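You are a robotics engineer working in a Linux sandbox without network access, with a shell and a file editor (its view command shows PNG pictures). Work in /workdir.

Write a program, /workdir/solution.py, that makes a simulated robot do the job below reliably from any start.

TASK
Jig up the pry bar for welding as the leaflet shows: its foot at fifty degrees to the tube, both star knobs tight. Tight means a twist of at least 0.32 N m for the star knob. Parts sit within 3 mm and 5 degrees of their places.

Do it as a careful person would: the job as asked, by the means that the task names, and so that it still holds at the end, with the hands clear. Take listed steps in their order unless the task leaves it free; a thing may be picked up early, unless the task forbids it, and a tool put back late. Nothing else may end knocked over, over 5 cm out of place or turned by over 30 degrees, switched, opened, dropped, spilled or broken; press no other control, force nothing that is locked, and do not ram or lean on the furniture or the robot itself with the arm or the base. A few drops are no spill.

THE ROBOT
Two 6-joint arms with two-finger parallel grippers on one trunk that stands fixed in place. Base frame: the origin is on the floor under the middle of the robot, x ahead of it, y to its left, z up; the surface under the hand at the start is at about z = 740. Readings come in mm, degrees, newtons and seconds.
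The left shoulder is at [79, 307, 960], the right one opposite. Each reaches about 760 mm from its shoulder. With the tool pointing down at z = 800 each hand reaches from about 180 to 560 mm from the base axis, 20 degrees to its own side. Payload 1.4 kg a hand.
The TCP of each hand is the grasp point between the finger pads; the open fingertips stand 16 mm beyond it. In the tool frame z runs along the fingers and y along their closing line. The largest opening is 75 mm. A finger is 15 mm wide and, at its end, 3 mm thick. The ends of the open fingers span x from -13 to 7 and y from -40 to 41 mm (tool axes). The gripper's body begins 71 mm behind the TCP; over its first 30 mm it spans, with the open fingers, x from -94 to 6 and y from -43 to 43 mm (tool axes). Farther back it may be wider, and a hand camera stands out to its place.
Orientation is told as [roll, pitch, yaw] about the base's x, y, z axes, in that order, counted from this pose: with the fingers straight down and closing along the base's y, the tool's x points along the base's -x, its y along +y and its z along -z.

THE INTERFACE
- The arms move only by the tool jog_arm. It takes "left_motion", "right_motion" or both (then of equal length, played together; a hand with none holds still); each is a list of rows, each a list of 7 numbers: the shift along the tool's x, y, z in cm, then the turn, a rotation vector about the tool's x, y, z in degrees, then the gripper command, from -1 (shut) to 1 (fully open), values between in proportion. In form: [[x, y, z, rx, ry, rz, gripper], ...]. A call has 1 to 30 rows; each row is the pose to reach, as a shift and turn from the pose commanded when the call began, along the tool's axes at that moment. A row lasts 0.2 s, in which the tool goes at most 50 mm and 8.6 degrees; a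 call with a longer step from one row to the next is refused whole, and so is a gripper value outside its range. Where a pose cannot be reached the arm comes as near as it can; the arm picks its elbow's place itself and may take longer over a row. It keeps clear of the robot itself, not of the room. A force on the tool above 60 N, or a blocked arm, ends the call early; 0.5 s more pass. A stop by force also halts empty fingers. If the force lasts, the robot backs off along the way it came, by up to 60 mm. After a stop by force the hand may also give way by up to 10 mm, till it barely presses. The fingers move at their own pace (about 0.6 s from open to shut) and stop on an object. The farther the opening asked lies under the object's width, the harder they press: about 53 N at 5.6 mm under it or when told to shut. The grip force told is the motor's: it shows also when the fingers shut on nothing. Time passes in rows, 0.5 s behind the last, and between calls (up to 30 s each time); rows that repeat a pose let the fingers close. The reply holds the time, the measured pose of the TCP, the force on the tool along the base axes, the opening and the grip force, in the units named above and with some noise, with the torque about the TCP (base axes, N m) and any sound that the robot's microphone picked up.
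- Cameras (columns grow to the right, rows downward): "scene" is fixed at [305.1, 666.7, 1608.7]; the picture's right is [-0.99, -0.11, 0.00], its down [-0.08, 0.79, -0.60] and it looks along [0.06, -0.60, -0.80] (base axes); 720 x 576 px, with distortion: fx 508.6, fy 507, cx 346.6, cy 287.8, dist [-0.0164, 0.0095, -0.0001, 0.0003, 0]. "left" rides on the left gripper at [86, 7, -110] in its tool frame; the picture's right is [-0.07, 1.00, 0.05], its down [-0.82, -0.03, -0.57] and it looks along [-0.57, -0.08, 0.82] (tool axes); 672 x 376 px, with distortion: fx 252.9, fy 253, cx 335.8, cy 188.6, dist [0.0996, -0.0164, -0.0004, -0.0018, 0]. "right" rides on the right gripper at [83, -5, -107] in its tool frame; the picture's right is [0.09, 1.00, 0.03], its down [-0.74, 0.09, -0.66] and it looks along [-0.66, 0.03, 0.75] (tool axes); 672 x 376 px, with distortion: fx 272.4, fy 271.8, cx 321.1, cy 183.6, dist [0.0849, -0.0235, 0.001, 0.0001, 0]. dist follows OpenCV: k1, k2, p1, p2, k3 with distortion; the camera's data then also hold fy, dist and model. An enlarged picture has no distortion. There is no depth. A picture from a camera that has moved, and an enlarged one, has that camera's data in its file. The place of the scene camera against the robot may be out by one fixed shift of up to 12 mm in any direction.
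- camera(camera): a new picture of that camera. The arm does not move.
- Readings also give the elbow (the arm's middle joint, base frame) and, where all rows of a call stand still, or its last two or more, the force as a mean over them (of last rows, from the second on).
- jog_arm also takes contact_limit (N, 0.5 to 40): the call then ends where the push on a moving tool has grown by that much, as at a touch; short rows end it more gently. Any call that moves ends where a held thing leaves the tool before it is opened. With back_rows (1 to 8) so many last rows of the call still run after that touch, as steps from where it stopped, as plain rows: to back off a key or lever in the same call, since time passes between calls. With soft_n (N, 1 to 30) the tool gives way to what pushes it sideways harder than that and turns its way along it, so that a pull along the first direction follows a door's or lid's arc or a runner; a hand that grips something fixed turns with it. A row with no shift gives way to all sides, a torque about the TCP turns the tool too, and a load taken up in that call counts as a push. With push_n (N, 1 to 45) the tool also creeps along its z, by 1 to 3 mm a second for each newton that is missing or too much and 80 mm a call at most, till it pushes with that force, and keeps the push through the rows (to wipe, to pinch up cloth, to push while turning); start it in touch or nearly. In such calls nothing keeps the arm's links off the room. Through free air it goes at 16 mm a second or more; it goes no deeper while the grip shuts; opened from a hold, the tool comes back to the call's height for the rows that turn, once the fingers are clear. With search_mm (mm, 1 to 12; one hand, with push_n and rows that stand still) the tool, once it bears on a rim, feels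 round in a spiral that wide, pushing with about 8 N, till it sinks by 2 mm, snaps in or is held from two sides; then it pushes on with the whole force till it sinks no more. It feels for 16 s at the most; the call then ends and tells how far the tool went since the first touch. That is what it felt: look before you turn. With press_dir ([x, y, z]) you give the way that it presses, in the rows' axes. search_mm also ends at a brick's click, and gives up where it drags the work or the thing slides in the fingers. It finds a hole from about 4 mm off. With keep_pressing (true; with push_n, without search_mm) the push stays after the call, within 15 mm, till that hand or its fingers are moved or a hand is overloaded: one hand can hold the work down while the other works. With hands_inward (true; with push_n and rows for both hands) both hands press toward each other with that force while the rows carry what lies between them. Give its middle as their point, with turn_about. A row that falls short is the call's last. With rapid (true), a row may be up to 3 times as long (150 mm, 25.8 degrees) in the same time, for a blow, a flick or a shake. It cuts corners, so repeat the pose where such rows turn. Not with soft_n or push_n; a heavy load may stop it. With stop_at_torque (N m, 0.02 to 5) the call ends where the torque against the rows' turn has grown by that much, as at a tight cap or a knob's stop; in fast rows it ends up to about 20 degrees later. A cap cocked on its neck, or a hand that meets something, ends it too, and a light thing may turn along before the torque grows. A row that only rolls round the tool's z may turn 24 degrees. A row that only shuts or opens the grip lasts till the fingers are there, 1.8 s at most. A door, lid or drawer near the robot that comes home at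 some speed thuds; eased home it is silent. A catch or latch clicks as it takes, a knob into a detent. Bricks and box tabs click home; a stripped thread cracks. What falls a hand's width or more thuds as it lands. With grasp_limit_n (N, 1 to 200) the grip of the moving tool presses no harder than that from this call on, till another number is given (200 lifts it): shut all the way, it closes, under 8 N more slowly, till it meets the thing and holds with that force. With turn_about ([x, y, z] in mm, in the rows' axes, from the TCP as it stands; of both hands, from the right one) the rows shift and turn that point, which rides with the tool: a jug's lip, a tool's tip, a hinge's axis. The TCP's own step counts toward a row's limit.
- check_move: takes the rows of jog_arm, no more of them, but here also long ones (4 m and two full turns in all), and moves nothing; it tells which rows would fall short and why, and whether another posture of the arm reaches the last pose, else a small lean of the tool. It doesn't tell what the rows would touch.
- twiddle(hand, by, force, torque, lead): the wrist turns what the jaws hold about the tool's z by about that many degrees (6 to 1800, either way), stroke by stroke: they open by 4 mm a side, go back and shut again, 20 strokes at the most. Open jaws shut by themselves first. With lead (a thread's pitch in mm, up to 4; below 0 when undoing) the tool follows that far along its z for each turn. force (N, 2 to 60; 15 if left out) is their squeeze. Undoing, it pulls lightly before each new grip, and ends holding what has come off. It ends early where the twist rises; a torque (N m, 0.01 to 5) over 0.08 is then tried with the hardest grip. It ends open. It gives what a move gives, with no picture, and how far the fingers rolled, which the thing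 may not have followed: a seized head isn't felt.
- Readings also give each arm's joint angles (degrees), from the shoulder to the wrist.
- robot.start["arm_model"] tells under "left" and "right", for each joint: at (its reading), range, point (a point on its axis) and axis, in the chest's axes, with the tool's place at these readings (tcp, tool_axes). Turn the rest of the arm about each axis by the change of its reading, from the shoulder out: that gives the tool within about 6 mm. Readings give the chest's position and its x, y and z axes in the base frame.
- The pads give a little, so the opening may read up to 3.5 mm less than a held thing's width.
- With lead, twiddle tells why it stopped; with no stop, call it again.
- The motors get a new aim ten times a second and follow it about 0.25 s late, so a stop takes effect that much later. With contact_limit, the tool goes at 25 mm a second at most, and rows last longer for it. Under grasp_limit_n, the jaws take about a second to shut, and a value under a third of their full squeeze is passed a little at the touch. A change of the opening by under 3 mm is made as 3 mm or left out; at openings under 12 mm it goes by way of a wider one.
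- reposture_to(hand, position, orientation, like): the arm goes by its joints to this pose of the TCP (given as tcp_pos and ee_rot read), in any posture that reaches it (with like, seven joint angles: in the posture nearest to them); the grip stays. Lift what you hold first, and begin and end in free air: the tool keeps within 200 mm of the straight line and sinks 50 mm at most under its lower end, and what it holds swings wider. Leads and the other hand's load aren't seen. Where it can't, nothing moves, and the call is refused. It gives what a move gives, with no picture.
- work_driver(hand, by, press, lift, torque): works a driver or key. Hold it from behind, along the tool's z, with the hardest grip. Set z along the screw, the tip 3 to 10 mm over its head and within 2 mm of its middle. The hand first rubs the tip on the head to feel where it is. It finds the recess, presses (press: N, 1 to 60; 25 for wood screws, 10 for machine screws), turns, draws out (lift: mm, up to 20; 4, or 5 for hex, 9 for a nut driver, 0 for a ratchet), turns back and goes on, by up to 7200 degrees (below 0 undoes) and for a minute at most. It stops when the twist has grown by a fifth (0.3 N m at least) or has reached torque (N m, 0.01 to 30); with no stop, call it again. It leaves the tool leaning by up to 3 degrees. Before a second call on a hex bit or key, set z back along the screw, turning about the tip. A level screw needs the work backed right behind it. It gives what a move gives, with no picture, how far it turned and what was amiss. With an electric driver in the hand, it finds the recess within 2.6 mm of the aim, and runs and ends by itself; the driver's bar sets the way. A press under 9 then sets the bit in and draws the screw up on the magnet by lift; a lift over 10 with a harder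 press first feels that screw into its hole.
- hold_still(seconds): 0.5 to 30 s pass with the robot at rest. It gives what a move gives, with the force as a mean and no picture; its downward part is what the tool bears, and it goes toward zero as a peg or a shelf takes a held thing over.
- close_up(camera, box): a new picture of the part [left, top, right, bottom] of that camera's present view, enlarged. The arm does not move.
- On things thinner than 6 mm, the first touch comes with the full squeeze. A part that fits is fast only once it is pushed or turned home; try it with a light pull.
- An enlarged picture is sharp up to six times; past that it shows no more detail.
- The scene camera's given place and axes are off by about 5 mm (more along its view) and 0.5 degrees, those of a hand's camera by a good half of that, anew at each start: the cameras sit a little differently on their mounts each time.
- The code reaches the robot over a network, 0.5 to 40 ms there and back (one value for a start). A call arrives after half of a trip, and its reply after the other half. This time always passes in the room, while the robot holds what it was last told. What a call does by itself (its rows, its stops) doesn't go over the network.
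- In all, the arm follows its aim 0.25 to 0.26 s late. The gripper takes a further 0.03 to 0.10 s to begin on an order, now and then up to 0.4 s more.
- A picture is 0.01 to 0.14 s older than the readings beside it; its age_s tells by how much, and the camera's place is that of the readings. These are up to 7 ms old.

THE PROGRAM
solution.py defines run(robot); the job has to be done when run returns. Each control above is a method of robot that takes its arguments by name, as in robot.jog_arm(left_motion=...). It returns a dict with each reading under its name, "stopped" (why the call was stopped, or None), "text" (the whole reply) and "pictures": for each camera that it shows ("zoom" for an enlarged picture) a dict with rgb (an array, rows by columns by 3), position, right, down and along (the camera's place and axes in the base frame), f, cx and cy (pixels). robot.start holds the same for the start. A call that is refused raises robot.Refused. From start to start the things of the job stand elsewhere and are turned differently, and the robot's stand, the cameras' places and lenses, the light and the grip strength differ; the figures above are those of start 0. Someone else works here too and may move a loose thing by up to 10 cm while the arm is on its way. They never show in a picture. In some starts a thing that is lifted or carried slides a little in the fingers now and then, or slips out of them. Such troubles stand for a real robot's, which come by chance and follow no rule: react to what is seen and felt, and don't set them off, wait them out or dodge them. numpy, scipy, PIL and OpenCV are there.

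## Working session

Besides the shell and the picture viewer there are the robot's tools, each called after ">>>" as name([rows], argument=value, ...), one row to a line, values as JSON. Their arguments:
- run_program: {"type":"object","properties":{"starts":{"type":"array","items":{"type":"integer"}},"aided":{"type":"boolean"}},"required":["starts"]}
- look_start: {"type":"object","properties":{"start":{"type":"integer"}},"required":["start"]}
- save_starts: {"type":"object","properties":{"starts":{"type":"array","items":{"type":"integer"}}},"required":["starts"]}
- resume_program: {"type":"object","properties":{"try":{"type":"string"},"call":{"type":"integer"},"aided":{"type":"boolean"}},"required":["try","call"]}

Start 0 reads:
time: 0.0
left_tcp_pos: [292.4, 413.5, 972.4]
left_ee_rot: [0.8, -0.1, 0.3]
left_force: [1.2, 0.3, -0.1]
left_ft_torque: [0.02, -0.01, -0.01]
left_width: 75.0
left_gripper_force: 0.2
left_joint angles: [-22.0, 5.5, 0.0, 100.6, 73.5, 90.7, -21.6]
left_elbow: [102.0, 317.0, 1223.1]
right_tcp_pos: [365.3, -244.8, 971.6]
right_ee_rot: [0.3, -0.3, 0.2]
right_force: [-0.4, -1.1, -1.4]
right_ft_torque: [0.05, 0.01, -0.03]
right_width: 75.0
right_gripper_force: 0.0
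right_joint angles: [8.8, 17.6, 0.0, 86.0, 76.0, 89.7, 8.6]
right_elbow: [158.9, -285.1, 1212.1]
chest position: [-0.2, -0.0, 959.9]
chest axes: [[1.0, 0.0, 0.0], [0.0, 1.0, 0.0], [0.0, 0.0, 1.0]]
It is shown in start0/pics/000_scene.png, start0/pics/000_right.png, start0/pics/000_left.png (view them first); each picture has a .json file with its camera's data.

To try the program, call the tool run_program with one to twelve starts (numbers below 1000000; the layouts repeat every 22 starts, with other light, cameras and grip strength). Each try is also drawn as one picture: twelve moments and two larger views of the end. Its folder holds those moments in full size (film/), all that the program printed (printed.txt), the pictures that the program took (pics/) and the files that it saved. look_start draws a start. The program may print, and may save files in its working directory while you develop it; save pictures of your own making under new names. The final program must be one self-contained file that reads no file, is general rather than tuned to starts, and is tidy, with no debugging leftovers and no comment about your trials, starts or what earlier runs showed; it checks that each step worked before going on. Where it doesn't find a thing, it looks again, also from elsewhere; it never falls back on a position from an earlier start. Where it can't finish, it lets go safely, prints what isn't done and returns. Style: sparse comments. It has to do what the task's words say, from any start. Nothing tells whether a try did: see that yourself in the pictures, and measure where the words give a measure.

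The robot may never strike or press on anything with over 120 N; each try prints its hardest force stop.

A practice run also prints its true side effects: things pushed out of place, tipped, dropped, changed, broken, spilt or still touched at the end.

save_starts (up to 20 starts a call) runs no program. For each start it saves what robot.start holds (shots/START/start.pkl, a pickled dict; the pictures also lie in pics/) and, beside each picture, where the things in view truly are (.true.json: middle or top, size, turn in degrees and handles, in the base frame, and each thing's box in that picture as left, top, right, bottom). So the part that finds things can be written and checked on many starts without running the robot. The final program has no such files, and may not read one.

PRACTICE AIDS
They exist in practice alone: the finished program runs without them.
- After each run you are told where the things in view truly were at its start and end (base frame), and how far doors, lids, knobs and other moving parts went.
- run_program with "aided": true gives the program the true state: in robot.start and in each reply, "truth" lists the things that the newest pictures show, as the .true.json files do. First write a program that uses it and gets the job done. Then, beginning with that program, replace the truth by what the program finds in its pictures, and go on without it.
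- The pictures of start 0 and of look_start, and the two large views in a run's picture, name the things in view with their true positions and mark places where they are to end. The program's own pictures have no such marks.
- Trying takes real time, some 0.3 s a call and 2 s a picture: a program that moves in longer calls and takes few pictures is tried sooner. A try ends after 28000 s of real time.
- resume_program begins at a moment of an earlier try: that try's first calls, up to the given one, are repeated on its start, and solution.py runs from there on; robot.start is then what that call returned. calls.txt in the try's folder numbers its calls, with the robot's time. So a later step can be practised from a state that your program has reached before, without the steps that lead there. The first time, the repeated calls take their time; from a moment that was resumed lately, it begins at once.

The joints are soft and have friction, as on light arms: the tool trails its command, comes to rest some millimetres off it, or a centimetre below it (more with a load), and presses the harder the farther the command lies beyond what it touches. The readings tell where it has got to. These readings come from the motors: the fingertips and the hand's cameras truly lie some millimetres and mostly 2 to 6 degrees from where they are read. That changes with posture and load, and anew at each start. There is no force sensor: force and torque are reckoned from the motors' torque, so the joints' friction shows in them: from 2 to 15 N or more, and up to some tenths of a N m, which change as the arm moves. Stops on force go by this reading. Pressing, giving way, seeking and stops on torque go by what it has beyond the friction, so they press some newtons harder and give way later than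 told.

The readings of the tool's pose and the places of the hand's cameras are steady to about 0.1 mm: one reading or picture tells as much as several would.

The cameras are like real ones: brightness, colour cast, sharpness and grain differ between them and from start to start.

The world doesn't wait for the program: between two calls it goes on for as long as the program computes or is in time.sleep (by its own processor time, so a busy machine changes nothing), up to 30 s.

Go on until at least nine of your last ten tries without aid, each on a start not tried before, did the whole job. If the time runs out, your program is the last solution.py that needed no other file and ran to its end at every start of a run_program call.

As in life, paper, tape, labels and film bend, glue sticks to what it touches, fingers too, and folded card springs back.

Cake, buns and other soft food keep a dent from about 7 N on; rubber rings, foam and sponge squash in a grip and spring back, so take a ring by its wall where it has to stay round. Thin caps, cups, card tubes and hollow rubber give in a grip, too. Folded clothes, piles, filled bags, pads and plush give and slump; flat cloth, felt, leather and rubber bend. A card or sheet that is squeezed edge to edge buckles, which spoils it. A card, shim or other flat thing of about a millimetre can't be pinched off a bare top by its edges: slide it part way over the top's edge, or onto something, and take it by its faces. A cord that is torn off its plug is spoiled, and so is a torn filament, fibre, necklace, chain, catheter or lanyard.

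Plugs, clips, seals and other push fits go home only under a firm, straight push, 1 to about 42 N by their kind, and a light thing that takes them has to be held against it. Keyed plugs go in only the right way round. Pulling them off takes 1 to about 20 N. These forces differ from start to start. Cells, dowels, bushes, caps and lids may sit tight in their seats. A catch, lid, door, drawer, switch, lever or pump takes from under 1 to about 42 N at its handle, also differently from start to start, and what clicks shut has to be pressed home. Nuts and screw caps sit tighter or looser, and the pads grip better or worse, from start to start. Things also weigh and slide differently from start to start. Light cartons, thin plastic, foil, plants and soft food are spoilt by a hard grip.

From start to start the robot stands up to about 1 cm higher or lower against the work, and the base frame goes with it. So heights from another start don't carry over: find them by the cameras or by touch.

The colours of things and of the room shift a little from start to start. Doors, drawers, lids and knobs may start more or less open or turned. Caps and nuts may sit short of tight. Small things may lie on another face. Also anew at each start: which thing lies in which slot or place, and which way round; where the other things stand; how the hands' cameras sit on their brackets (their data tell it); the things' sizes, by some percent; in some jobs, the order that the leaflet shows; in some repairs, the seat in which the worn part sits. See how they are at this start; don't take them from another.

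```bash
cd /workdir && ls -laR . | head -50 && cat start0/pics/*.json && nproc && python3 -c "import cv2, scipy, numpy; print(cv2.__version__, scipy.__version__, numpy.__version__)"
```

```text
.:
total 16
drwxr-xr-x  4 agent agent 4096 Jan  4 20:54 .
drwxr-xr-x 22 root  root  4096 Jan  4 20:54 ..
drwxr-xr-x  2 agent agent 4096 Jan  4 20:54 pics
drwxr-xr-x  3 agent agent 4096 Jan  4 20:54 start0

./pics:
total 8
drwxr-xr-x 2 agent agent 4096 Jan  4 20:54 .
drwxr-xr-x 4 agent agent 4096 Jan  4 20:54 ..

./start0:
total 12
drwxr-xr-x 3 agent agent 4096 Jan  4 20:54 .
drwxr-xr-x 4 agent agent 4096 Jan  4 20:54 ..
drwxr-xr-x 2 agent agent 4096 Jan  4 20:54 pics

./start0/pics:
total 1248
drwxr-xr-x 2 agent agent   4096 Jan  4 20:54 .
drwxr-xr-x 3 agent agent   4096 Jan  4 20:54 ..
-rw-r--r-- 1 agent agent    277 Jan  1  1970 000_left.json
-rw-r--r-- 1 agent agent 316163 Jan  1  1970 000_left.png
-rw-r--r-- 1 agent agent    273 Jan  1  1970 000_right.json
-rw-r--r-- 1 agent agent 375388 Jan  1  1970 000_right.png
-rw-r--r-- 1 agent agent    276 Jan  1  1970 000_scene.json
-rw-r--r-- 1 agent agent 560412 Jan  1  1970 000_scene.png
{"position": [205.2, 417.5, 1083.6], "right": [0.0659, 0.9973, -0.0335], "down": [0.8167, -0.0346, 0.5761], "along": [0.5734, -0.0654, -0.8167], "f": 252.9, "cx": 335.8, "cy": 188.6, "fy": 253.0, "dist": [0.0996, -0.0164, -0.0004, -0.0018, 0], "model": "radial", "age_s": 0.13}{"position": [282.6, -251.0, 1079.3], "right": [-0.0956, 0.995, -0.0291], "down": [0.7393, 0.0906, 0.6672], "along": [0.6665, 0.0422, -0.7443], "f": 272.4, "cx": 321.1, "cy": 183.6, "fy": 271.8, "dist": [0.0849, -0.0235, 0.001, 0.0001, 0], "model": "radial", "age_s": 0.11}{"position": [305.1, 666.7, 1608.7], "right": [-0.9943, -0.1063, 0.0], "down": [-0.0847, 0.7923, -0.6042],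 "along": [0.0642, -0.6008, -0.7968], "f": 508.6, "cx": 346.6, "cy": 287.8, "fy": 507.0, "dist": [-0.0164, 0.0095, -0.0001, 0.0003, 0], "model": "radial", "age_s": 0.103}2
4.12.0 1.16.1 2.3.5
```

View /workdir/start0/pics/000_scene.png

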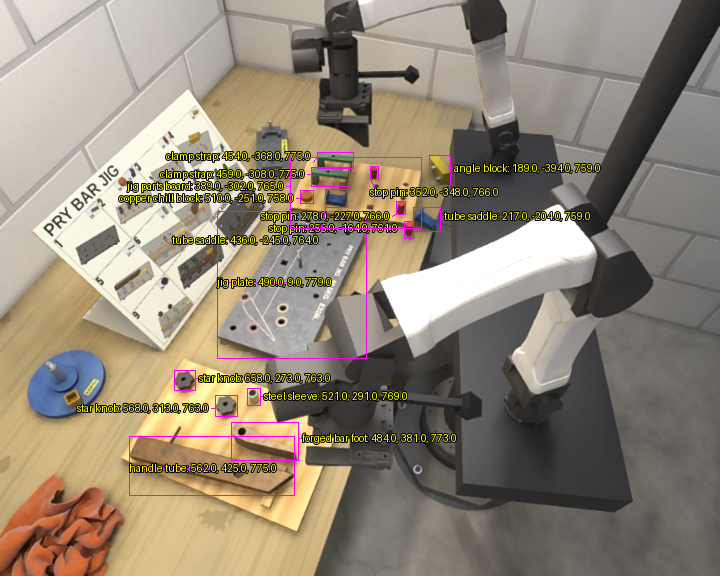

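View /workdir/start0/pics/000_right.png

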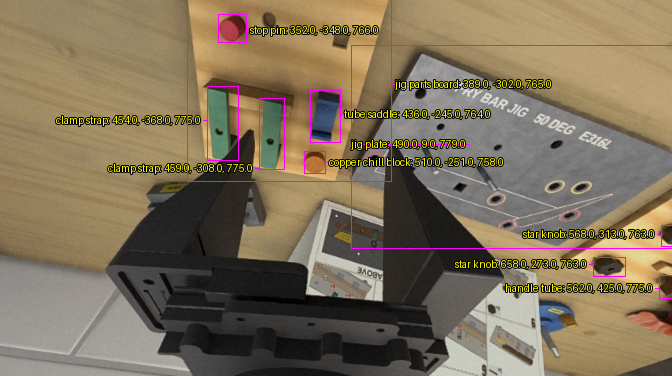

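View /workdir/start0/pics/000_left.png

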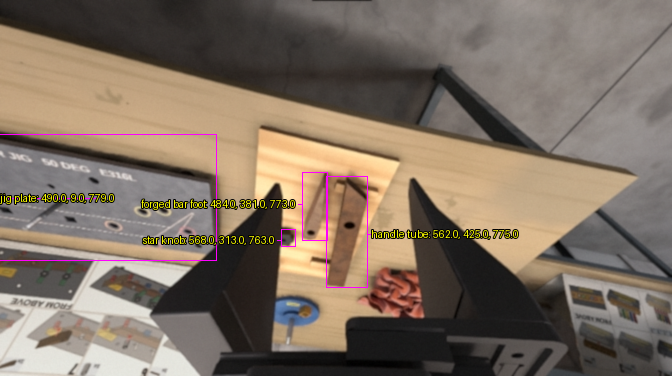

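```bash
cd /workdir && cat > solution.py <<'EOF'
import numpy as np, pickle
from PIL import Image
def run(robot):
    s = robot.start
    print({k: v for k, v in s.items() if k not in ('pictures',)})
    for i, box in enumerate([[20, 80, 290, 360], [30,170,150,290],[90,130,210,250],[140,80,260,200],[90,240,210,360],[150,180,270,300],[200,200,380,360],[280,140,460,250],[110,350,330,540]]):
        r = robot.close_up(camera='scene', box=box)
        print(r['text'])
        print({k: (v if k != 'rgb' else v.shape) for k, v in r['pictures']['zoom'].items()})
EOF
```

```text
(no output)
```

>>> run_program(starts=[0], aided=true)

```text
start 0: the program ran to its end; ended at 0 s after 9 calls; force stops 0; side effects: none; picture: runs/001_start0/film.png
truly, at the start (base frame, mm): jig plate middle [490.0, 9.0, 779.0], turned 76.0 degrees; stop pin middle [278.0, -227.0, 766.0], turned 38.0 degrees; stop pin middle [255.0, -164.0, 761.0], turned 89.0 degrees; stop pin middle [352.0, -348.0, 766.0], turned -167.0 degrees; tube saddle middle [217.0, -204.0, 759.0], turned -104.0 degrees; clamp strap middle [459.0, -308.0, 775.0], turned -95.0 degrees; tube saddle middle [436.0, -245.0, 764.0], turned 85.0 degrees; clamp strap middle [454.0, -368.0, 775.0], turned -95.0 degrees; copper chill block middle [510.0, -251.0, 758.0], turned -118.0 degrees; angle block middle [189.0, -394.0, 759.0], turned -65.0 degrees; handle tube middle [562.0, 425.0, 775.0], turned 173.0 degrees; steel sleeve middle [521.0, 291.0, 769.0], turned -20.0 degrees; forged bar foot middle [484.0, 381.0, 773.0], turned 160.0 degrees; star knob middle [568.0, 313.0, 763.0], turned 143.0 degrees; star knob middle [658.0, 273.0, 763.0], turned -41.0 degrees; jig parts board middle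 [389.0, -302.0, 765.0], turned -95.0 degrees
truly, at the end (base frame, mm): jig plate middle [490.0, 9.0, 779.0], turned 76.0 degrees; stop pin middle [278.0, -227.0, 766.0], turned 38.0 degrees; stop pin middle [255.0, -164.0, 761.0], turned 89.0 degrees; stop pin middle [352.0, -348.0, 766.0], turned -167.0 degrees; tube saddle middle [217.0, -204.0, 759.0], turned -104.0 degrees; clamp strap middle [459.0, -308.0, 775.0], turned -95.0 degrees; tube saddle middle [436.0, -245.0, 764.0], turned 85.0 degrees; clamp strap middle [454.0, -368.0, 775.0], turned -95.0 degrees; copper chill block middle [510.0, -251.0, 758.0], turned -118.0 degrees; angle block middle [189.0, -394.0, 759.0], turned -65.0 degrees; handle tube middle [562.0, 425.0, 775.0], turned 173.0 degrees; steel sleeve middle [521.0, 291.0, 769.0], turned -20.0 degrees; forged bar foot middle [484.0, 381.0, 773.0], turned 160.0 degrees; star knob middle [568.0, 313.0, 763.0], turned 143.0 degrees; star knob middle [658.0, 273.0, 763.0], turned -41.0 degrees; jig parts board middle [389.0, -302.0, 765.0], turned -95.0 degrees
040.6, 'cx': 754.3, 'cy': 429.2, 'age_s': 0.12, 'rgb': (579, 720, 3)}
4.78 times; it has an f, cx and cy of its own
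{'position': array([ 305.1,  666.7, 1608.7]), 'right': array([-0.9943, -0.1063,  0.    ]), 'down': array([-0.0847,  0.7923, -0.6042]), 'along': array([ 0.0642, -0.6008, -0.7968]), 'f': 2431.0, 'cx': 1592.3, 'cy': 567.9, 'age_s': 0.104, 'rgb': (579, 720, 3)}
4.78 times; it has an f, cx and cy of its own
{'position': array([ 305.1,  666.7, 1608.7]), 'right': array([-0.9943, -0.1063,  0.    ]), 'down': array([-0.0847,  0.7923, -0.6042]), 'along': array([ 0.0642, -0.6008, -0.7968]), 'f': 2431.0, 'cx': 1303.1, 'cy': 760.0, 'age_s': 0.121, 'rgb': (579, 720, 3)}
4.77 times; it has an f, cx and cy of its own
{'position': array([ 305.1,  666.7, 1608.7]), 'right': array([-0.9943, -0.1063,  0.    ]), 'down': array([-0.0847,  0.7923, -0.6042]), 'along': array([ 0.0642, -0.6008, -0.7968]), 'f': 2425.9, 'cx': 1061.7, 'cy': 998.9, 'age_s': 0.127, 'rgb': (579, 720, 3)}
4.79 times; it has an f, cx and cy of its own
{'position': array([ 305.1,  666.7, 1608.7]), 'right': array([-0.9943, -0.1063,  0.    ]), 'down': array([-0.0847,  0.7923, -0.6042]), 'along': array([ 0.0642, -0.6008, -0.7968]), 'f': 2434.4, 'cx': 1304.1, 'cy': 230.3, 'age_s': 0.101, 'rgb': (579, 720, 3)}
4.79 times; it has an f, cx and cy of its own
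{'position': array([ 305.1,  666.7, 1608.7]), 'right': array([-0.9943, -0.1063,  0.    ]), 'down': array([-0.0847,  0.7923, -0.6042]), 'along': array([ 0.0642, -0.6008, -0.7968]), 'f': 2437.8, 'cx': 1016.3, 'cy': 519.7, 'age_s': 0.108, 'rgb': (579, 720, 3)}
3.60 times; it has an f, cx and cy of its own
{'position': array([ 305.1,  666.7, 1608.7]), 'right': array([-0.9943, -0.1063,  0.    ]), 'down': array([-0.0847,  0.7923, -0.6042]), 'along': array([ 0.0642, -0.6008, -0.7968]), 'f': 1830.0, 'cx': 564.1, 'cy': 317.3, 'age_s': 0.115, 'rgb': (579, 720, 3)}
3.99 times; it has an f, cx and cy of its own
{'position': array([ 305.1,  666.7, 1608.7]), 'right': array([-0.9943, -0.1063,  0.    ]), 'down': array([-0.0847,  0.7923, -0.6042]), 'along': array([ 0.0642, -0.6008, -0.7968]), 'f': 2030.5, 'cx': 266.4, 'cy': 661.3, 'age_s': 0.132, 'rgb': (579, 720, 3)}
3.01 times; it has an f, cx and cy of its own
{'position': array([ 305.1,  666.7, 1608.7]), 'right': array([-0.9943, -0.1063,  0.    ]), 'down': array([-0.0847,  0.7923, -0.6042]), 'along': array([ 0.0642, -0.6008, -0.7968]), 'f': 1531.8, 'cx': 743.4, 'cy': -188.1, 'age_s': 0.105, 'rgb': (579, 720, 3)}
```

>>> save_starts(starts=[0,1,2,3,4,5,6,7,8,9,10,11])

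```text
shots/0: start.pkl, pics/000_scene.true.json, pics/000_right.true.json, pics/000_left.true.json
shots/1: start.pkl, pics/000_scene.true.json, pics/000_right.true.json, pics/000_left.true.json
shots/2: start.pkl, pics/000_scene.true.json, pics/000_right.true.json, pics/000_left.true.json
shots/3: start.pkl, pics/000_scene.true.json, pics/000_right.true.json, pics/000_left.true.json
shots/4: start.pkl, pics/000_scene.true.json, pics/000_right.true.json, pics/000_left.true.json
shots/5: start.pkl, pics/000_scene.true.json, pics/000_right.true.json, pics/000_left.true.json
shots/6: start.pkl, pics/000_scene.true.json, pics/000_right.true.json, pics/000_left.true.json
shots/7: start.pkl, pics/000_scene.true.json, pics/000_right.true.json, pics/000_left.true.json
shots/8: start.pkl, pics/000_scene.true.json, pics/000_right.true.json, pics/000_left.true.json
shots/9: start.pkl, pics/000_scene.true.json, pics/000_right.true.json, pics/000_left.true.json
shots/10: start.pkl, pics/000_scene.true.json, pics/000_right.true.json, pics/000_left.true.json
shots/11: start.pkl, pics/000_scene.true.json, pics/000_right.true.json, pics/000_left.true.json
```

```bash
cd /workdir && ls -R runs/001_start0 shots/1 && head -c 7000 runs/001_start0/printed.txt; cat shots/1/pics/000_scene.true.json
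```

```text
runs/001_start0:
calls.txt
film
film.png
pics
printed.txt
solution.py

runs/001_start0/film:
00_0s.png
01_0s.png
02_0s.png
03_0s.png
04_0s.png
05_0s.png
06_0s.png
07_0s.png
08_0s.png
09_0s.png
10_0s.png
11_0s.png

runs/001_start0/pics:
000_left.json
000_left.png
000_right.json
000_right.png
000_scene.json
000_scene.png
001_zoom.json
001_zoom.png
002_zoom.json
002_zoom.png
003_zoom.json
003_zoom.png
004_zoom.json
004_zoom.png
005_zoom.json
005_zoom.png
006_zoom.json
006_zoom.png
007_zoom.json
007_zoom.png
008_zoom.json
008_zoom.png
009_zoom.json
009_zoom.png

shots/1:
pics
start.pkl

shots/1/pics:
000_left.json
000_left.png
000_left.true.json
000_right.json
000_right.png
000_right.true.json
000_scene.json
000_scene.png
000_scene.true.json
{'stopped': None, 'text': 'time: 0.0\nleft_tcp_pos: [292.4, 413.5, 972.4]\nleft_ee_rot: [0.8, -0.1, 0.3]\nleft_force: [1.2, 0.3, -0.1]\nleft_ft_torque: [0.02, -0.01, -0.01]\nleft_width: 75.0\nleft_gripper_force: 0.2\nleft_joint angles: [-22.0, 5.5, 0.0, 100.6, 73.5, 90.7, -21.6]\nleft_elbow: [102.0, 317.0, 1223.1]\nright_tcp_pos: [365.3, -244.8, 971.6]\nright_ee_rot: [0.3, -0.3, 0.2]\nright_force: [-0.4, -1.1, -1.4]\nright_ft_torque: [0.05, 0.01, -0.03]\nright_width: 75.0\nright_gripper_force: 0.0\nright_joint angles: [8.8, 17.6, 0.0, 86.0, 76.0, 89.7, 8.6]\nright_elbow: [158.9, -285.1, 1212.1]\nchest position: [-0.2, -0.0, 959.9]\nchest axes: [[1.0, 0.0, 0.0], [0.0, 1.0, 0.0], [0.0, 0.0, 1.0]]', 'time': 0.0, 'left_tcp_pos': [292.4, 413.5, 972.4], 'left_ee_rot': [0.8, -0.1, 0.3], 'left_force': [1.2, 0.3, -0.1], 'left_ft_torque': [0.02, -0.01, -0.01], 'left_width': 75.0, 'left_gripper_force': 0.2, 'left_joint angles': [-22.0, 5.5, 0.0, 100.6, 73.5, 90.7, -21.6], 'left_elbow': [102.0, 317.0, 1223.1], 'right_tcp_pos': [365.3, -244.8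, 971.6], 'right_ee_rot': [0.3, -0.3, 0.2], 'right_force': [-0.4, -1.1, -1.4], 'right_ft_torque': [0.05, 0.01, -0.03], 'right_width': 75.0, 'right_gripper_force': 0.0, 'right_joint angles': [8.8, 17.6, 0.0, 86.0, 76.0, 89.7, 8.6], 'right_elbow': [158.9, -285.1, 1212.1], 'chest position': [-0.2, -0.0, 959.9], 'chest axes': [[1.0, 0.0, 0.0], [0.0, 1.0, 0.0], [0.0, 0.0, 1.0]], 'truth': [{'name': 'jig plate', 'centre': [490.0, 9.0, 779.0], 'size': [375.0, 187.0, 79.0], 'yaw': 76.0, 'tilt': 0, 'foot_top_z': [740.0, 819.0]}, {'name': 'stop pin', 'centre': [278.0, -227.0, 766.0], 'size': [19.0, 19.0, 42.0], 'yaw': 38.0, 'tilt': 0, 'foot_top_z': [745.0, 787.0]}, {'name': 'stop pin', 'centre': [255.0, -164.0, 761.0], 'size': [19.0, 19.0, 42.0], 'yaw': 89.0, 'tilt': 0, 'foot_top_z': [740.0, 782.0]}, {'name': 'stop pin', 'centre': [352.0, -348.0, 766.0], 'size': [19.0, 19.0, 42.0], 'yaw': -167.0, 'tilt': 0, 'foot_top_z': [745.0, 787.0]}, {'name': 'tube saddle', 'centre': [217.0, -204.0, 759.0], 'size': [26.0, 52.0, 37.0], 'yaw': -104.0, 'tilt': 28, 'foot_top_z': [730.0, 788.0]}, {'name': 'clamp strap', 'centre': [459.0, -308.0, 775.0], 'size': [21.0, 92.0, 49.0], 'yaw': -95.0, 'tilt': 0, 'foot_top_z': [750.0, 799.0]}, {'name': 'tube saddle', 'centre': [436.0, -245.0, 764.0], 'size': [26.0, 52.0, 37.0], 'yaw': 85.0, 'tilt': 0, 'foot_top_z': [746.0, 783.0]}, {'name': 'clamp strap', 'centre': [454.0, -368.0, 775.0], 'size': [21.0, 92.0, 49.0], 'yaw': -95.0, 'tilt': 0, 'foot_top_z': [750.0, 799.0]}, {'name': 'copper chill block', 'centre': [510.0, -251.0, 758.0], 'size': [30.0, 30.0, 25.0], 'yaw': -118.0, 'tilt': 0, 'foot_top_z': [746.0, 771.0]}, {'name': 'angle block', 'centre': [189.0, -394.0, 759.0], 'size': [84.0, 38.0, 36.0], 'yaw': -65.0, 'tilt': 90, 'foot_top_z': [740.0, 778.0]},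 {'name': 'handle tube', 'centre': [562.0, 425.0, 775.0], 'size': [278.0, 37.0, 19.0], 'yaw': 173.0, 'tilt': 0, 'foot_top_z': [765.0, 784.0]}, {'name': 'steel sleeve', 'centre': [521.0, 291.0, 769.0], 'size': [19.0, 19.0, 32.0], 'yaw': -20.0, 'tilt': 0, 'foot_top_z': [753.0, 785.0]}, {'name': 'forged bar foot', 'centre': [484.0, 381.0, 773.0], 'size': [118.0, 22.0, 41.0], 'yaw': 160.0, 'tilt': 0, 'foot_top_z': [753.0, 794.0]}, {'name': 'star knob', 'centre': [568.0, 313.0, 763.0], 'size': [36.0, 36.0, 20.0], 'yaw': 143.0, 'tilt': 0, 'foot_top_z': [753.0, 772.0]}, {'name': 'star knob', 'centre': [658.0, 273.0, 763.0], 'size': [36.0, 36.0, 20.0], 'yaw': -41.0, 'tilt': 0, 'foot_top_z': [753.0, 772.0]}, {'name': 'jig parts board', 'centre': [389.0, -302.0, 765.0], 'size': [197.0, 300.0, 50.0], 'yaw': -95.0, 'tilt': 0, 'foot_top_z': [740.0, 790.0]}], 'arm_model': {'left': {'at': [-21.98, 5.48, 0.0, 100.59, 73.54, 90.66, -21.64], 'range': [[-148.0, 173.0], [-88.0, 118.0], [0.0, 0.0], [2.0, 175.0], [-88.0, 88.0], [2.0, 178.0], [-118.0, 118.0]], 'point': [[60.0, 300.0, -40.9], [78.6, 307.5, 0.0], [78.6, 307.5, 0.0], [101.9, 316.9, 262.8], [335.6, 411.3, 252.6], [372.7, 426.2, 178.9], [336.2, 411.9, 143.3]], 'axis': [[0.0, 0.0, -1.0], [-0.3743, 0.9273, 0.0], [0.0, 0.0, 0.0], [-0.3743, 0.9273, 0.0], [-0.3743, 0.9273, 0.0], [0.9273, 0.3743, 0.0068], [-0.002, -0.0133, 0.9999]], 'slides': [False, False, False, False, False, False, False], 'tcp': [292.4, 413.4, 12.3], 'tool_axes': [[-1.0, -0.006, -0.0021], [-0.0061, 0.9999, 0.0133], [0.002, 0.0133, -0.9999]]}, 'right': {'at': [8.85, 17.61, 0.0, 86.01, 76.01, 89.71, 8.64], 'range': [[-148.0, 173.0], [-88.0, 118.0], [0.0, 0.0], [2.0, 175.0], [-88.0, 88.0], [2.0, 178.0], [-118.0, 118.0]], 'point': [[60.0, -300.0, -40.9], [79.8, -296.9, 0.0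], [79.8, -296.9, 0.0], [158.7, -284.6, 251.6], [407.9, -245.8, 252.3], [447.4, -239.7, 178.5], [408.6, -245.6, 143.0]], 'axis': [[0.0, 0.0, 1.0], [-0.1538, 0.9881, 0.0], [0.0, 0.0, 0.0], [-0.1538, 0.9881, 0.0], [-0.1538, 0.9881, 0.0], [-0.9881, -0.1538, -0.0065], [0.0056, 0.0061, -1.0]], 'slides': [False, False, False, False, False, False, False], 'tcp': [365.3, -244.9, 11.7], 'tool_axes': [[-1.0, -0.0036, -0.0057], [-0.0036, 1.0, 0.006], [0.0056, 0.0061, -1.0]]}}}
2.05 times; it has an f, cx and cy of its own
{'position': array([ 305.1,  666.7, 1608.7]), 'right': array([-0.9943, -0.1063,  0.    ]), 'down': array([-0.0847,  0.7923, -0.6042]), 'along': array([ 0.0642, -0.6008, -0.7968]), 'f': 1040.6, 'cx': 754.3, 'cy': 429.2, 'age_s': 0.12, 'rgb': (579, 720, 3)}
4.78 times; it has an f, cx and cy of its own
{'position': array([ 305.1,  666.7, 1608.7]), 'right': array([-0.9943, -0.1063,  0.    ]), 'down': array([-0.0847,  0.7923, -0.6042]), 'along': array([ 0.0642, -0.6008, -0.7968]), 'f': 2431.0, 'cx': 1592.3, 'cy': 567.9, 'age_s': 0.104, 'rgb': (579, 720, 3)}
4.78 times; it has an f, cx and cy of its own
{'position': array([ 305.1,  666.7, 1608.7]), 'right': array([-0.9943, -0.1063,  0.    ]), 'down': array([-0.0847,  0.7923, -0.6042]), 'along': array([ 0.0642, -0.6008, -0.7968]), 'f': 2431.0, 'cx': 1303.1, 'cy': 760.0, 'age_s': 0.121, 'rgb': (579, 720, 3)}
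4.77 times; it has an f, cx and cy of its own
{'position': array([ 305.1,  666.7, 1608.7]), 'right': array([-0.9943, -0.1063,  0.    ]), 'down': array([-0.0847,  0.7923, -0.6042]), 'along': array([ 0.0642, -0.6008, -0.7968]), 'f': 2425.9, 'cx': 1061.7, 'cy': 998.9, 'age_s': 0.127, 'rgb': (579, 720, 3)}
4.79 times; it has an f, cx and cy of its own
{'position': array([ 305.1,  666.7, 1608.7]), 'right': array([-0.9943, -0.1063,  0.    ]), 'down': array([-0.0847,  0.7923, -0.6042]), 'along': array([ 0.0642, -0.6008, -0.7968]), 'f': 2434.4, 'cx': 1304.1, 'cy': 230.3, 'age_s': 0.101, 'rgb': (579, 720, 3)}
4.79 times; it has an f, cx and cy of its own
{'position': array([ 305.1,  666.7, 1608.7]), 'right': array([-0.9943, -0.1063,  0.    ]), 'down': array([-0.0847,  0.7923, -0.6042]), 'along': array([ 0.0642, -0.6008, -0.7968]), 'f': 2437.8, 'cx': 1016.3, 'cy': 519.7, 'age_s': 0.108, 'rgb': (579, 720, 3)}
3.60 times; it has an f, cx and cy of its own
{'position'{"time_s": 0.0, "things": [{"name": "jig plate", "centre": [433.0, 182.0, 788.0], "size": [398.0, 199.0, 84.0], "yaw": -79.0, "tilt": 0, "foot_top_z": [746.0, 830.0], "box": [198, 266, 453, 398]}, {"name": "stop pin", "centre": [404.0, -94.0, 774.0], "size": [20.0, 20.0, 45.0], "yaw": 9.0, "tilt": 0, "foot_top_z": [751.0, 796.0], "box": [488, 378, 505, 396]}, {"name": "stop pin", "centre": [341.0, -161.0, 769.0], "size": [20.0, 20.0, 45.0], "yaw": -157.0, "tilt": 0, "foot_top_z": [746.0, 791.0], "box": [523, 429, 541, 446]}, {"name": "stop pin", "centre": [368.0, -276.0, 769.0], "size": [20.0, 20.0, 45.0], "yaw": 72.0, "tilt": 0, "foot_top_z": [746.0, 791.0], "box": [600, 431, 620, 448]}, {"name": "tube saddle", "centre": [335.0, -74.0, 767.0], "size": [28.0, 56.0, 40.0], "yaw": -77.0, "tilt": 28, "foot_top_z": [736.0, 797.0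], "box": [463, 409, 486, 450]}, {"name": "clamp strap", "centre": [611.0, -135.0, 783.0], "size": [22.0, 97.0, 52.0], "yaw": -82.0, "tilt": 0, "foot_top_z": [757.0, 809.0], "box": [535, 240, 555, 272]}, {"name": "tube saddle", "centre": [572.0, -76.0, 772.0], "size": [28.0, 56.0, 40.0], "yaw": 98.0, "tilt": 0, "foot_top_z": [752.0, 792.0], "box": [493, 268, 514, 308]}, {"name": "clamp strap", "centre": [670.0, -185.0, 769.0], "size": [22.0, 97.0, 52.0], "yaw": -116.0, "tilt": 23, "foot_top_z": [726.0, 812.0], "box": [561, 225, 601, 261]}, {"name": "copper chill block", "centre": [651.0, -65.0, 766.0], "size": [32.0, 32.0, 27.0], "yaw": 139.0, "tilt": 0, "foot_top_z": [752.0, 779.0], "box": [494, 236, 514, 257]}, {"name": "angle block", "centre": [502.0, -202.0, 771.0], "size": [90.0, 41.0, 38.0], "yaw": -82.0, "tilt": 0, "foot_top_z": [752.0, 790.0]}, {"name": "handle tube", "centre": [354.0, 560.0, 781.0], "size": [295.0, 40.0, 20.0], "yaw": -169.0, "tilt": 0, "foot_top_z": [771.0, 791.0], "box": [63, 230, 121, 396]}, {"name": "steel sleeve", "centre": [363.0, 480.0, 776.0], "size": [20.0, 20.0, 34.0], "yaw": -118.0, "tilt": 0, "foot_top_z": [759.0, 793.0], "box": [131, 314, 148, 332]}, {"name": "forged bar foot", "centre": [249.0, 342.0, 777.0], "size": [125.0, 24.0, 44.0], "yaw": -115.0, "tilt": 15, "foot_top_z": [743.0, 811.0], "box": [162, 380, 234, 435]}, {"name": "star knob", "centre": [412.0, 443.0, 769.0], "size": [38.0, 38.0, 21.0], "yaw": 125.0, "tilt": 0, "foot_top_z": [759.0, 780.0], "box": [159, 289, 184, 314]}, {"name": "star knob", "centre": [495.0, 507.0, 769.0], "size": [38.0, 38.0, 21.0], "yaw": -21.0, "tilt": 0, "foot_top_z": [759.0, 780.0], "box": [140, 237, 165, 260]}, {"name": "bar parts board", "centre": [372.0, 497.0, 759.0], "size": [206.0, 300.0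, 25.0], "yaw": -71.0, "tilt": 0, "foot_top_z": [746.0, 771.0], "box": [76, 234, 199, 413]}]}
```

View /workdir/runs/001_start0/film.png

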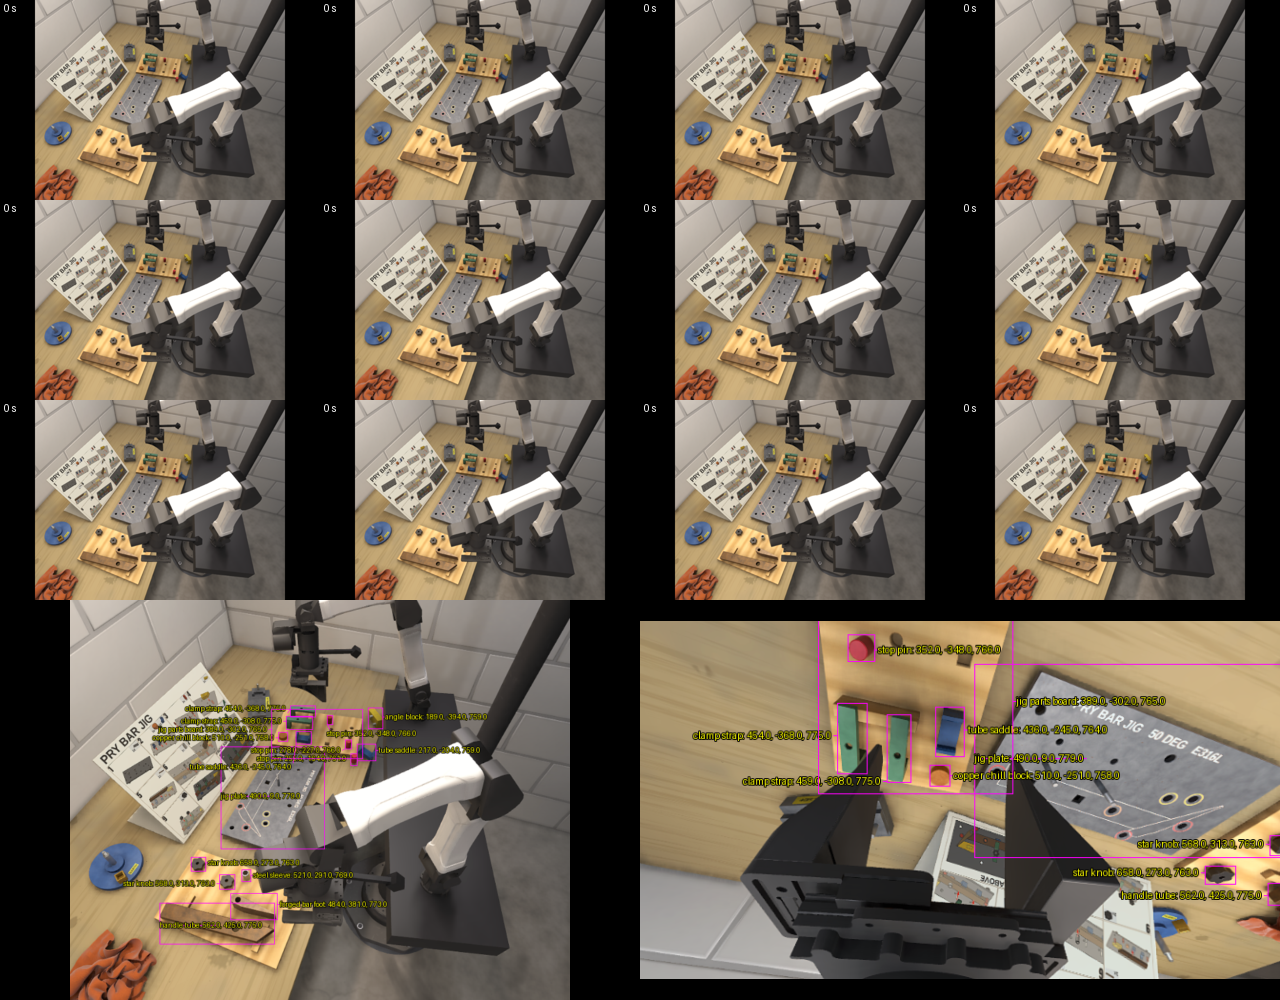

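View /workdir/runs/001_start0/pics/001_zoom.png

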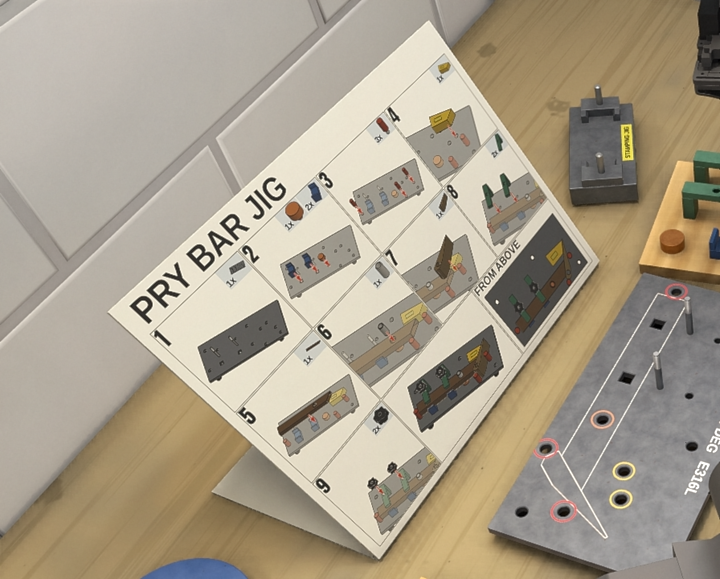

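View /workdir/runs/001_start0/pics/007_zoom.png

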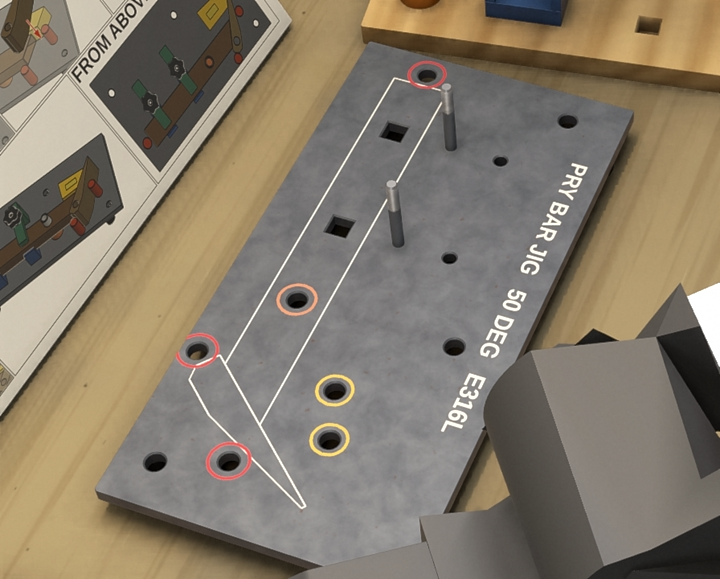

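View /workdir/runs/001_start0/pics/008_zoom.png

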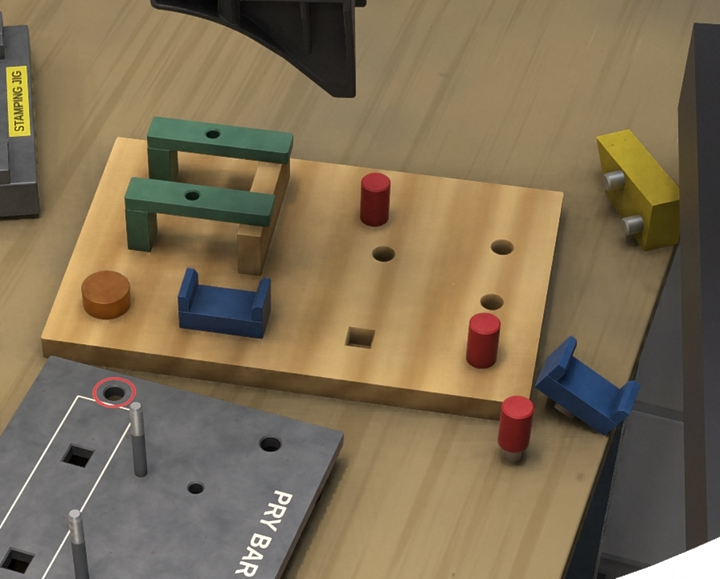

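View /workdir/runs/001_start0/pics/009_zoom.png

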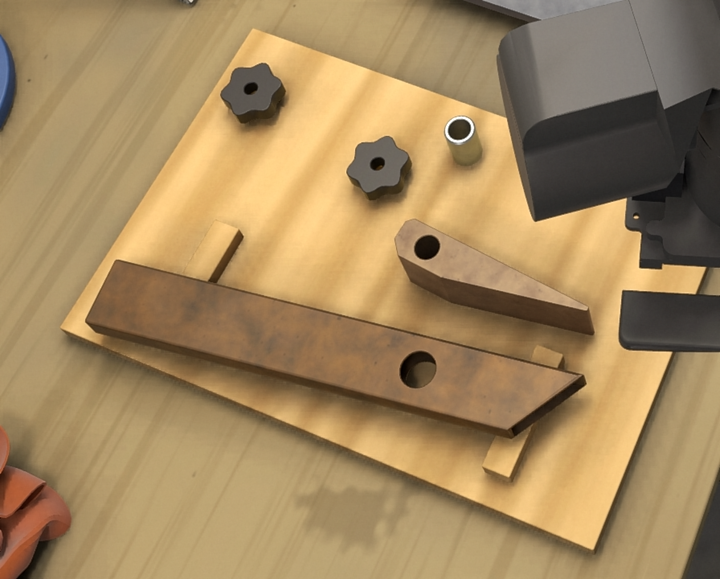

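```bash
cd /workdir && mkdir -p dev && cat > dev/mont.py <<'EOF'
import sys, numpy as np, cv2, pickle
def mont(imgs, cols, path, scale=1.0):
    h = max(i.shape[0] for i in imgs); w = max(i.shape[1] for i in imgs)
    rows = (len(imgs)+cols-1)//cols
    M = np.zeros((rows*h, cols*w, 3), np.uint8)
    for k, i in enumerate(imgs):
        if i.ndim == 2: i = np.dstack([i]*3)
        M[(k//cols)*h:(k//cols)*h+i.shape[0], (k%cols)*w:(k%cols)*w+i.shape[1]] = i
    if scale != 1: M = cv2.resize(M, None, fx=scale, fy=scale, interpolation=cv2.INTER_AREA if scale<1 else cv2.INTER_CUBIC)
    cv2.imwrite(path, M[..., ::-1])
def rd(p): return cv2.imread(p)[..., ::-1].copy()
if __name__ == '__main__':
    out, cols, scale = sys.argv[1], int(sys.argv[2]), float(sys.argv[3])
    mont([rd(p) for p in sys.argv[4:]], cols, out, scale)
EOF
python3 - <<'EOF'
import sys; sys.path.insert(0,'dev')
from mont import *
ims=[pickle.load(open(f'shots/{i}/start.pkl','rb'))['pictures']['scene']['rgb'] for i in range(12)]
mont(ims[:6],3,'pics/m1.png',0.9); mont(ims[6:],3,'pics/m2.png',0.9)
for i in range(12):
    s=pickle.load(open(f'shots/{i}/start.pkl','rb'))
    p=s['pictures']['scene']; print(i,p['position'],p['along'],p['f'],p['rgb'].shape, s['left_tcp_pos'],s['left_ee_rot'],s['right_tcp_pos'],s['right_ee_rot'], s['chest position'])
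print(s['pictures']['left'].keys())
EOF
```

```text
0 [ 305.1  666.7 1608.7] [ 0.0642 -0.6008 -0.7968] 508.6 (576, 720, 3) [292.4, 413.5, 972.4] [0.8, -0.1, 0.3] [365.3, -244.8, 971.6] [0.3, -0.3, 0.2] [-0.2, -0.0, 959.9]
1 [  42.8   51.8 1878.1] [ 0.3766  0.095  -0.9215] 736.9 (576, 720, 3) [249.3, 474.9, 977.2] [0.5, 0.1, 0.3] [306.0, -132.4, 978.4] [0.4, 0.0, 0.3] [-0.0, -0.1, 960.0]
2 [-639.  1166.5 1894.8] [ 0.5626 -0.5613 -0.6069] 767.0 (576, 720, 3) [320.1, 232.6, 970.7] [0.3, -0.2, -0.3] [291.2, -410.5, 970.8] [-0.3, 0.4, -0.1] [-0.1, 0.0, 960.0]
3 [ 183.2  777.9 1642. ] [ 0.1479 -0.5632 -0.813 ] 513.5 (576, 720, 3) [237.0, 486.6, 989.5] [0.6, 0.0, 0.3] [279.7, -432.5, 990.8] [-0.3, 0.2, -0.2] [-0.1, 0.1, 960.0]
4 [ 382.3  621.9 1716.9] [ 0.1126 -0.4937 -0.8623] 453.3 (576, 720, 3) [264.1, 453.0, 979.0] [0.5, 0.1, 0.3] [255.6, -469.3, 979.5] [-0.3, 0.1, 0.0] [-0.2, 0.2, 959.8]
5 [ 299.6  683.4 1625.6] [ 0.1754 -0.569  -0.8034] 508.9 (576, 720, 3) [273.4, 448.9, 981.3] [0.4, 0.0, 0.4] [248.8, -476.5, 977.9] [-0.5, 0.1, -0.3] [0.2, -0.2, 960.1]
6 [   6.9  783.5 1670.6] [ 0.3536 -0.4616 -0.8136] 524.8 (576, 720, 3) [205.1, 514.1, 1000.9] [0.3, 0.1, 0.3] [298.7, -396.4, 960.7] [-0.4, 0.3, -0.3] [0.1, 0.0, 960.1]
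7 [ 157.   737.9 1998.8] [ 0.1898 -0.4929 -0.8491] 708.5 (576, 720, 3) [276.8, 436.2, 968.4] [0.4, 0.1, 0.3] [240.9, -484.1, 1006.9] [-0.6, 0.1, -0.3] [-0.2, -0.1, 960.2]
8 [ 326.6 1032.4 2225.3] [ 0.0954 -0.5773 -0.8109] 767.0 (576, 720, 3) [302.9, 386.9, 971.4] [0.5, 0.5, 0.2] [329.1, -365.2, 975.0] [-0.1, -0.3, 0.2] [0.1, -0.0, 959.8]
9 [ 222.8 1164.4 1638.1] [ 0.2181 -0.7434 -0.6323] 759.4 (576, 720, 3) [350.9, 183.4, 961.7] [0.1, -0.3, -0.3] [260.0, -460.9, 959.1] [-0.4, 0.5, -0.1] [0.1, 0.0, 959.9]
10 [ 530.9 -578.6 1718.2] [-0.0221  0.5026 -0.8642] 610.9 (576, 720, 3) [303.0, 139.7, 979.6] [-0.4, -0.1, -0.3] [251.1, -472.8, 979.1] [-0.5, 0.2, -0.2] [-0.0, 0.0, 960.0]
11 [ 424.4 1363.3 1982.4] [ 0.0218 -0.7416 -0.6705] 782.4 (576, 720, 3) [288.4, 417.9, 1009.7] [0.5, 0.2, 0.3] [312.2, -241.1, 1028.3] [0.3, -0.1, 0.3] [0.1, 0.1, 960.0]
dict_keys(['position', 'right', 'down', 'along', 'f', 'cx', 'cy', 'fy', 'dist', 'model', 'age_s', 'rgb'])
```

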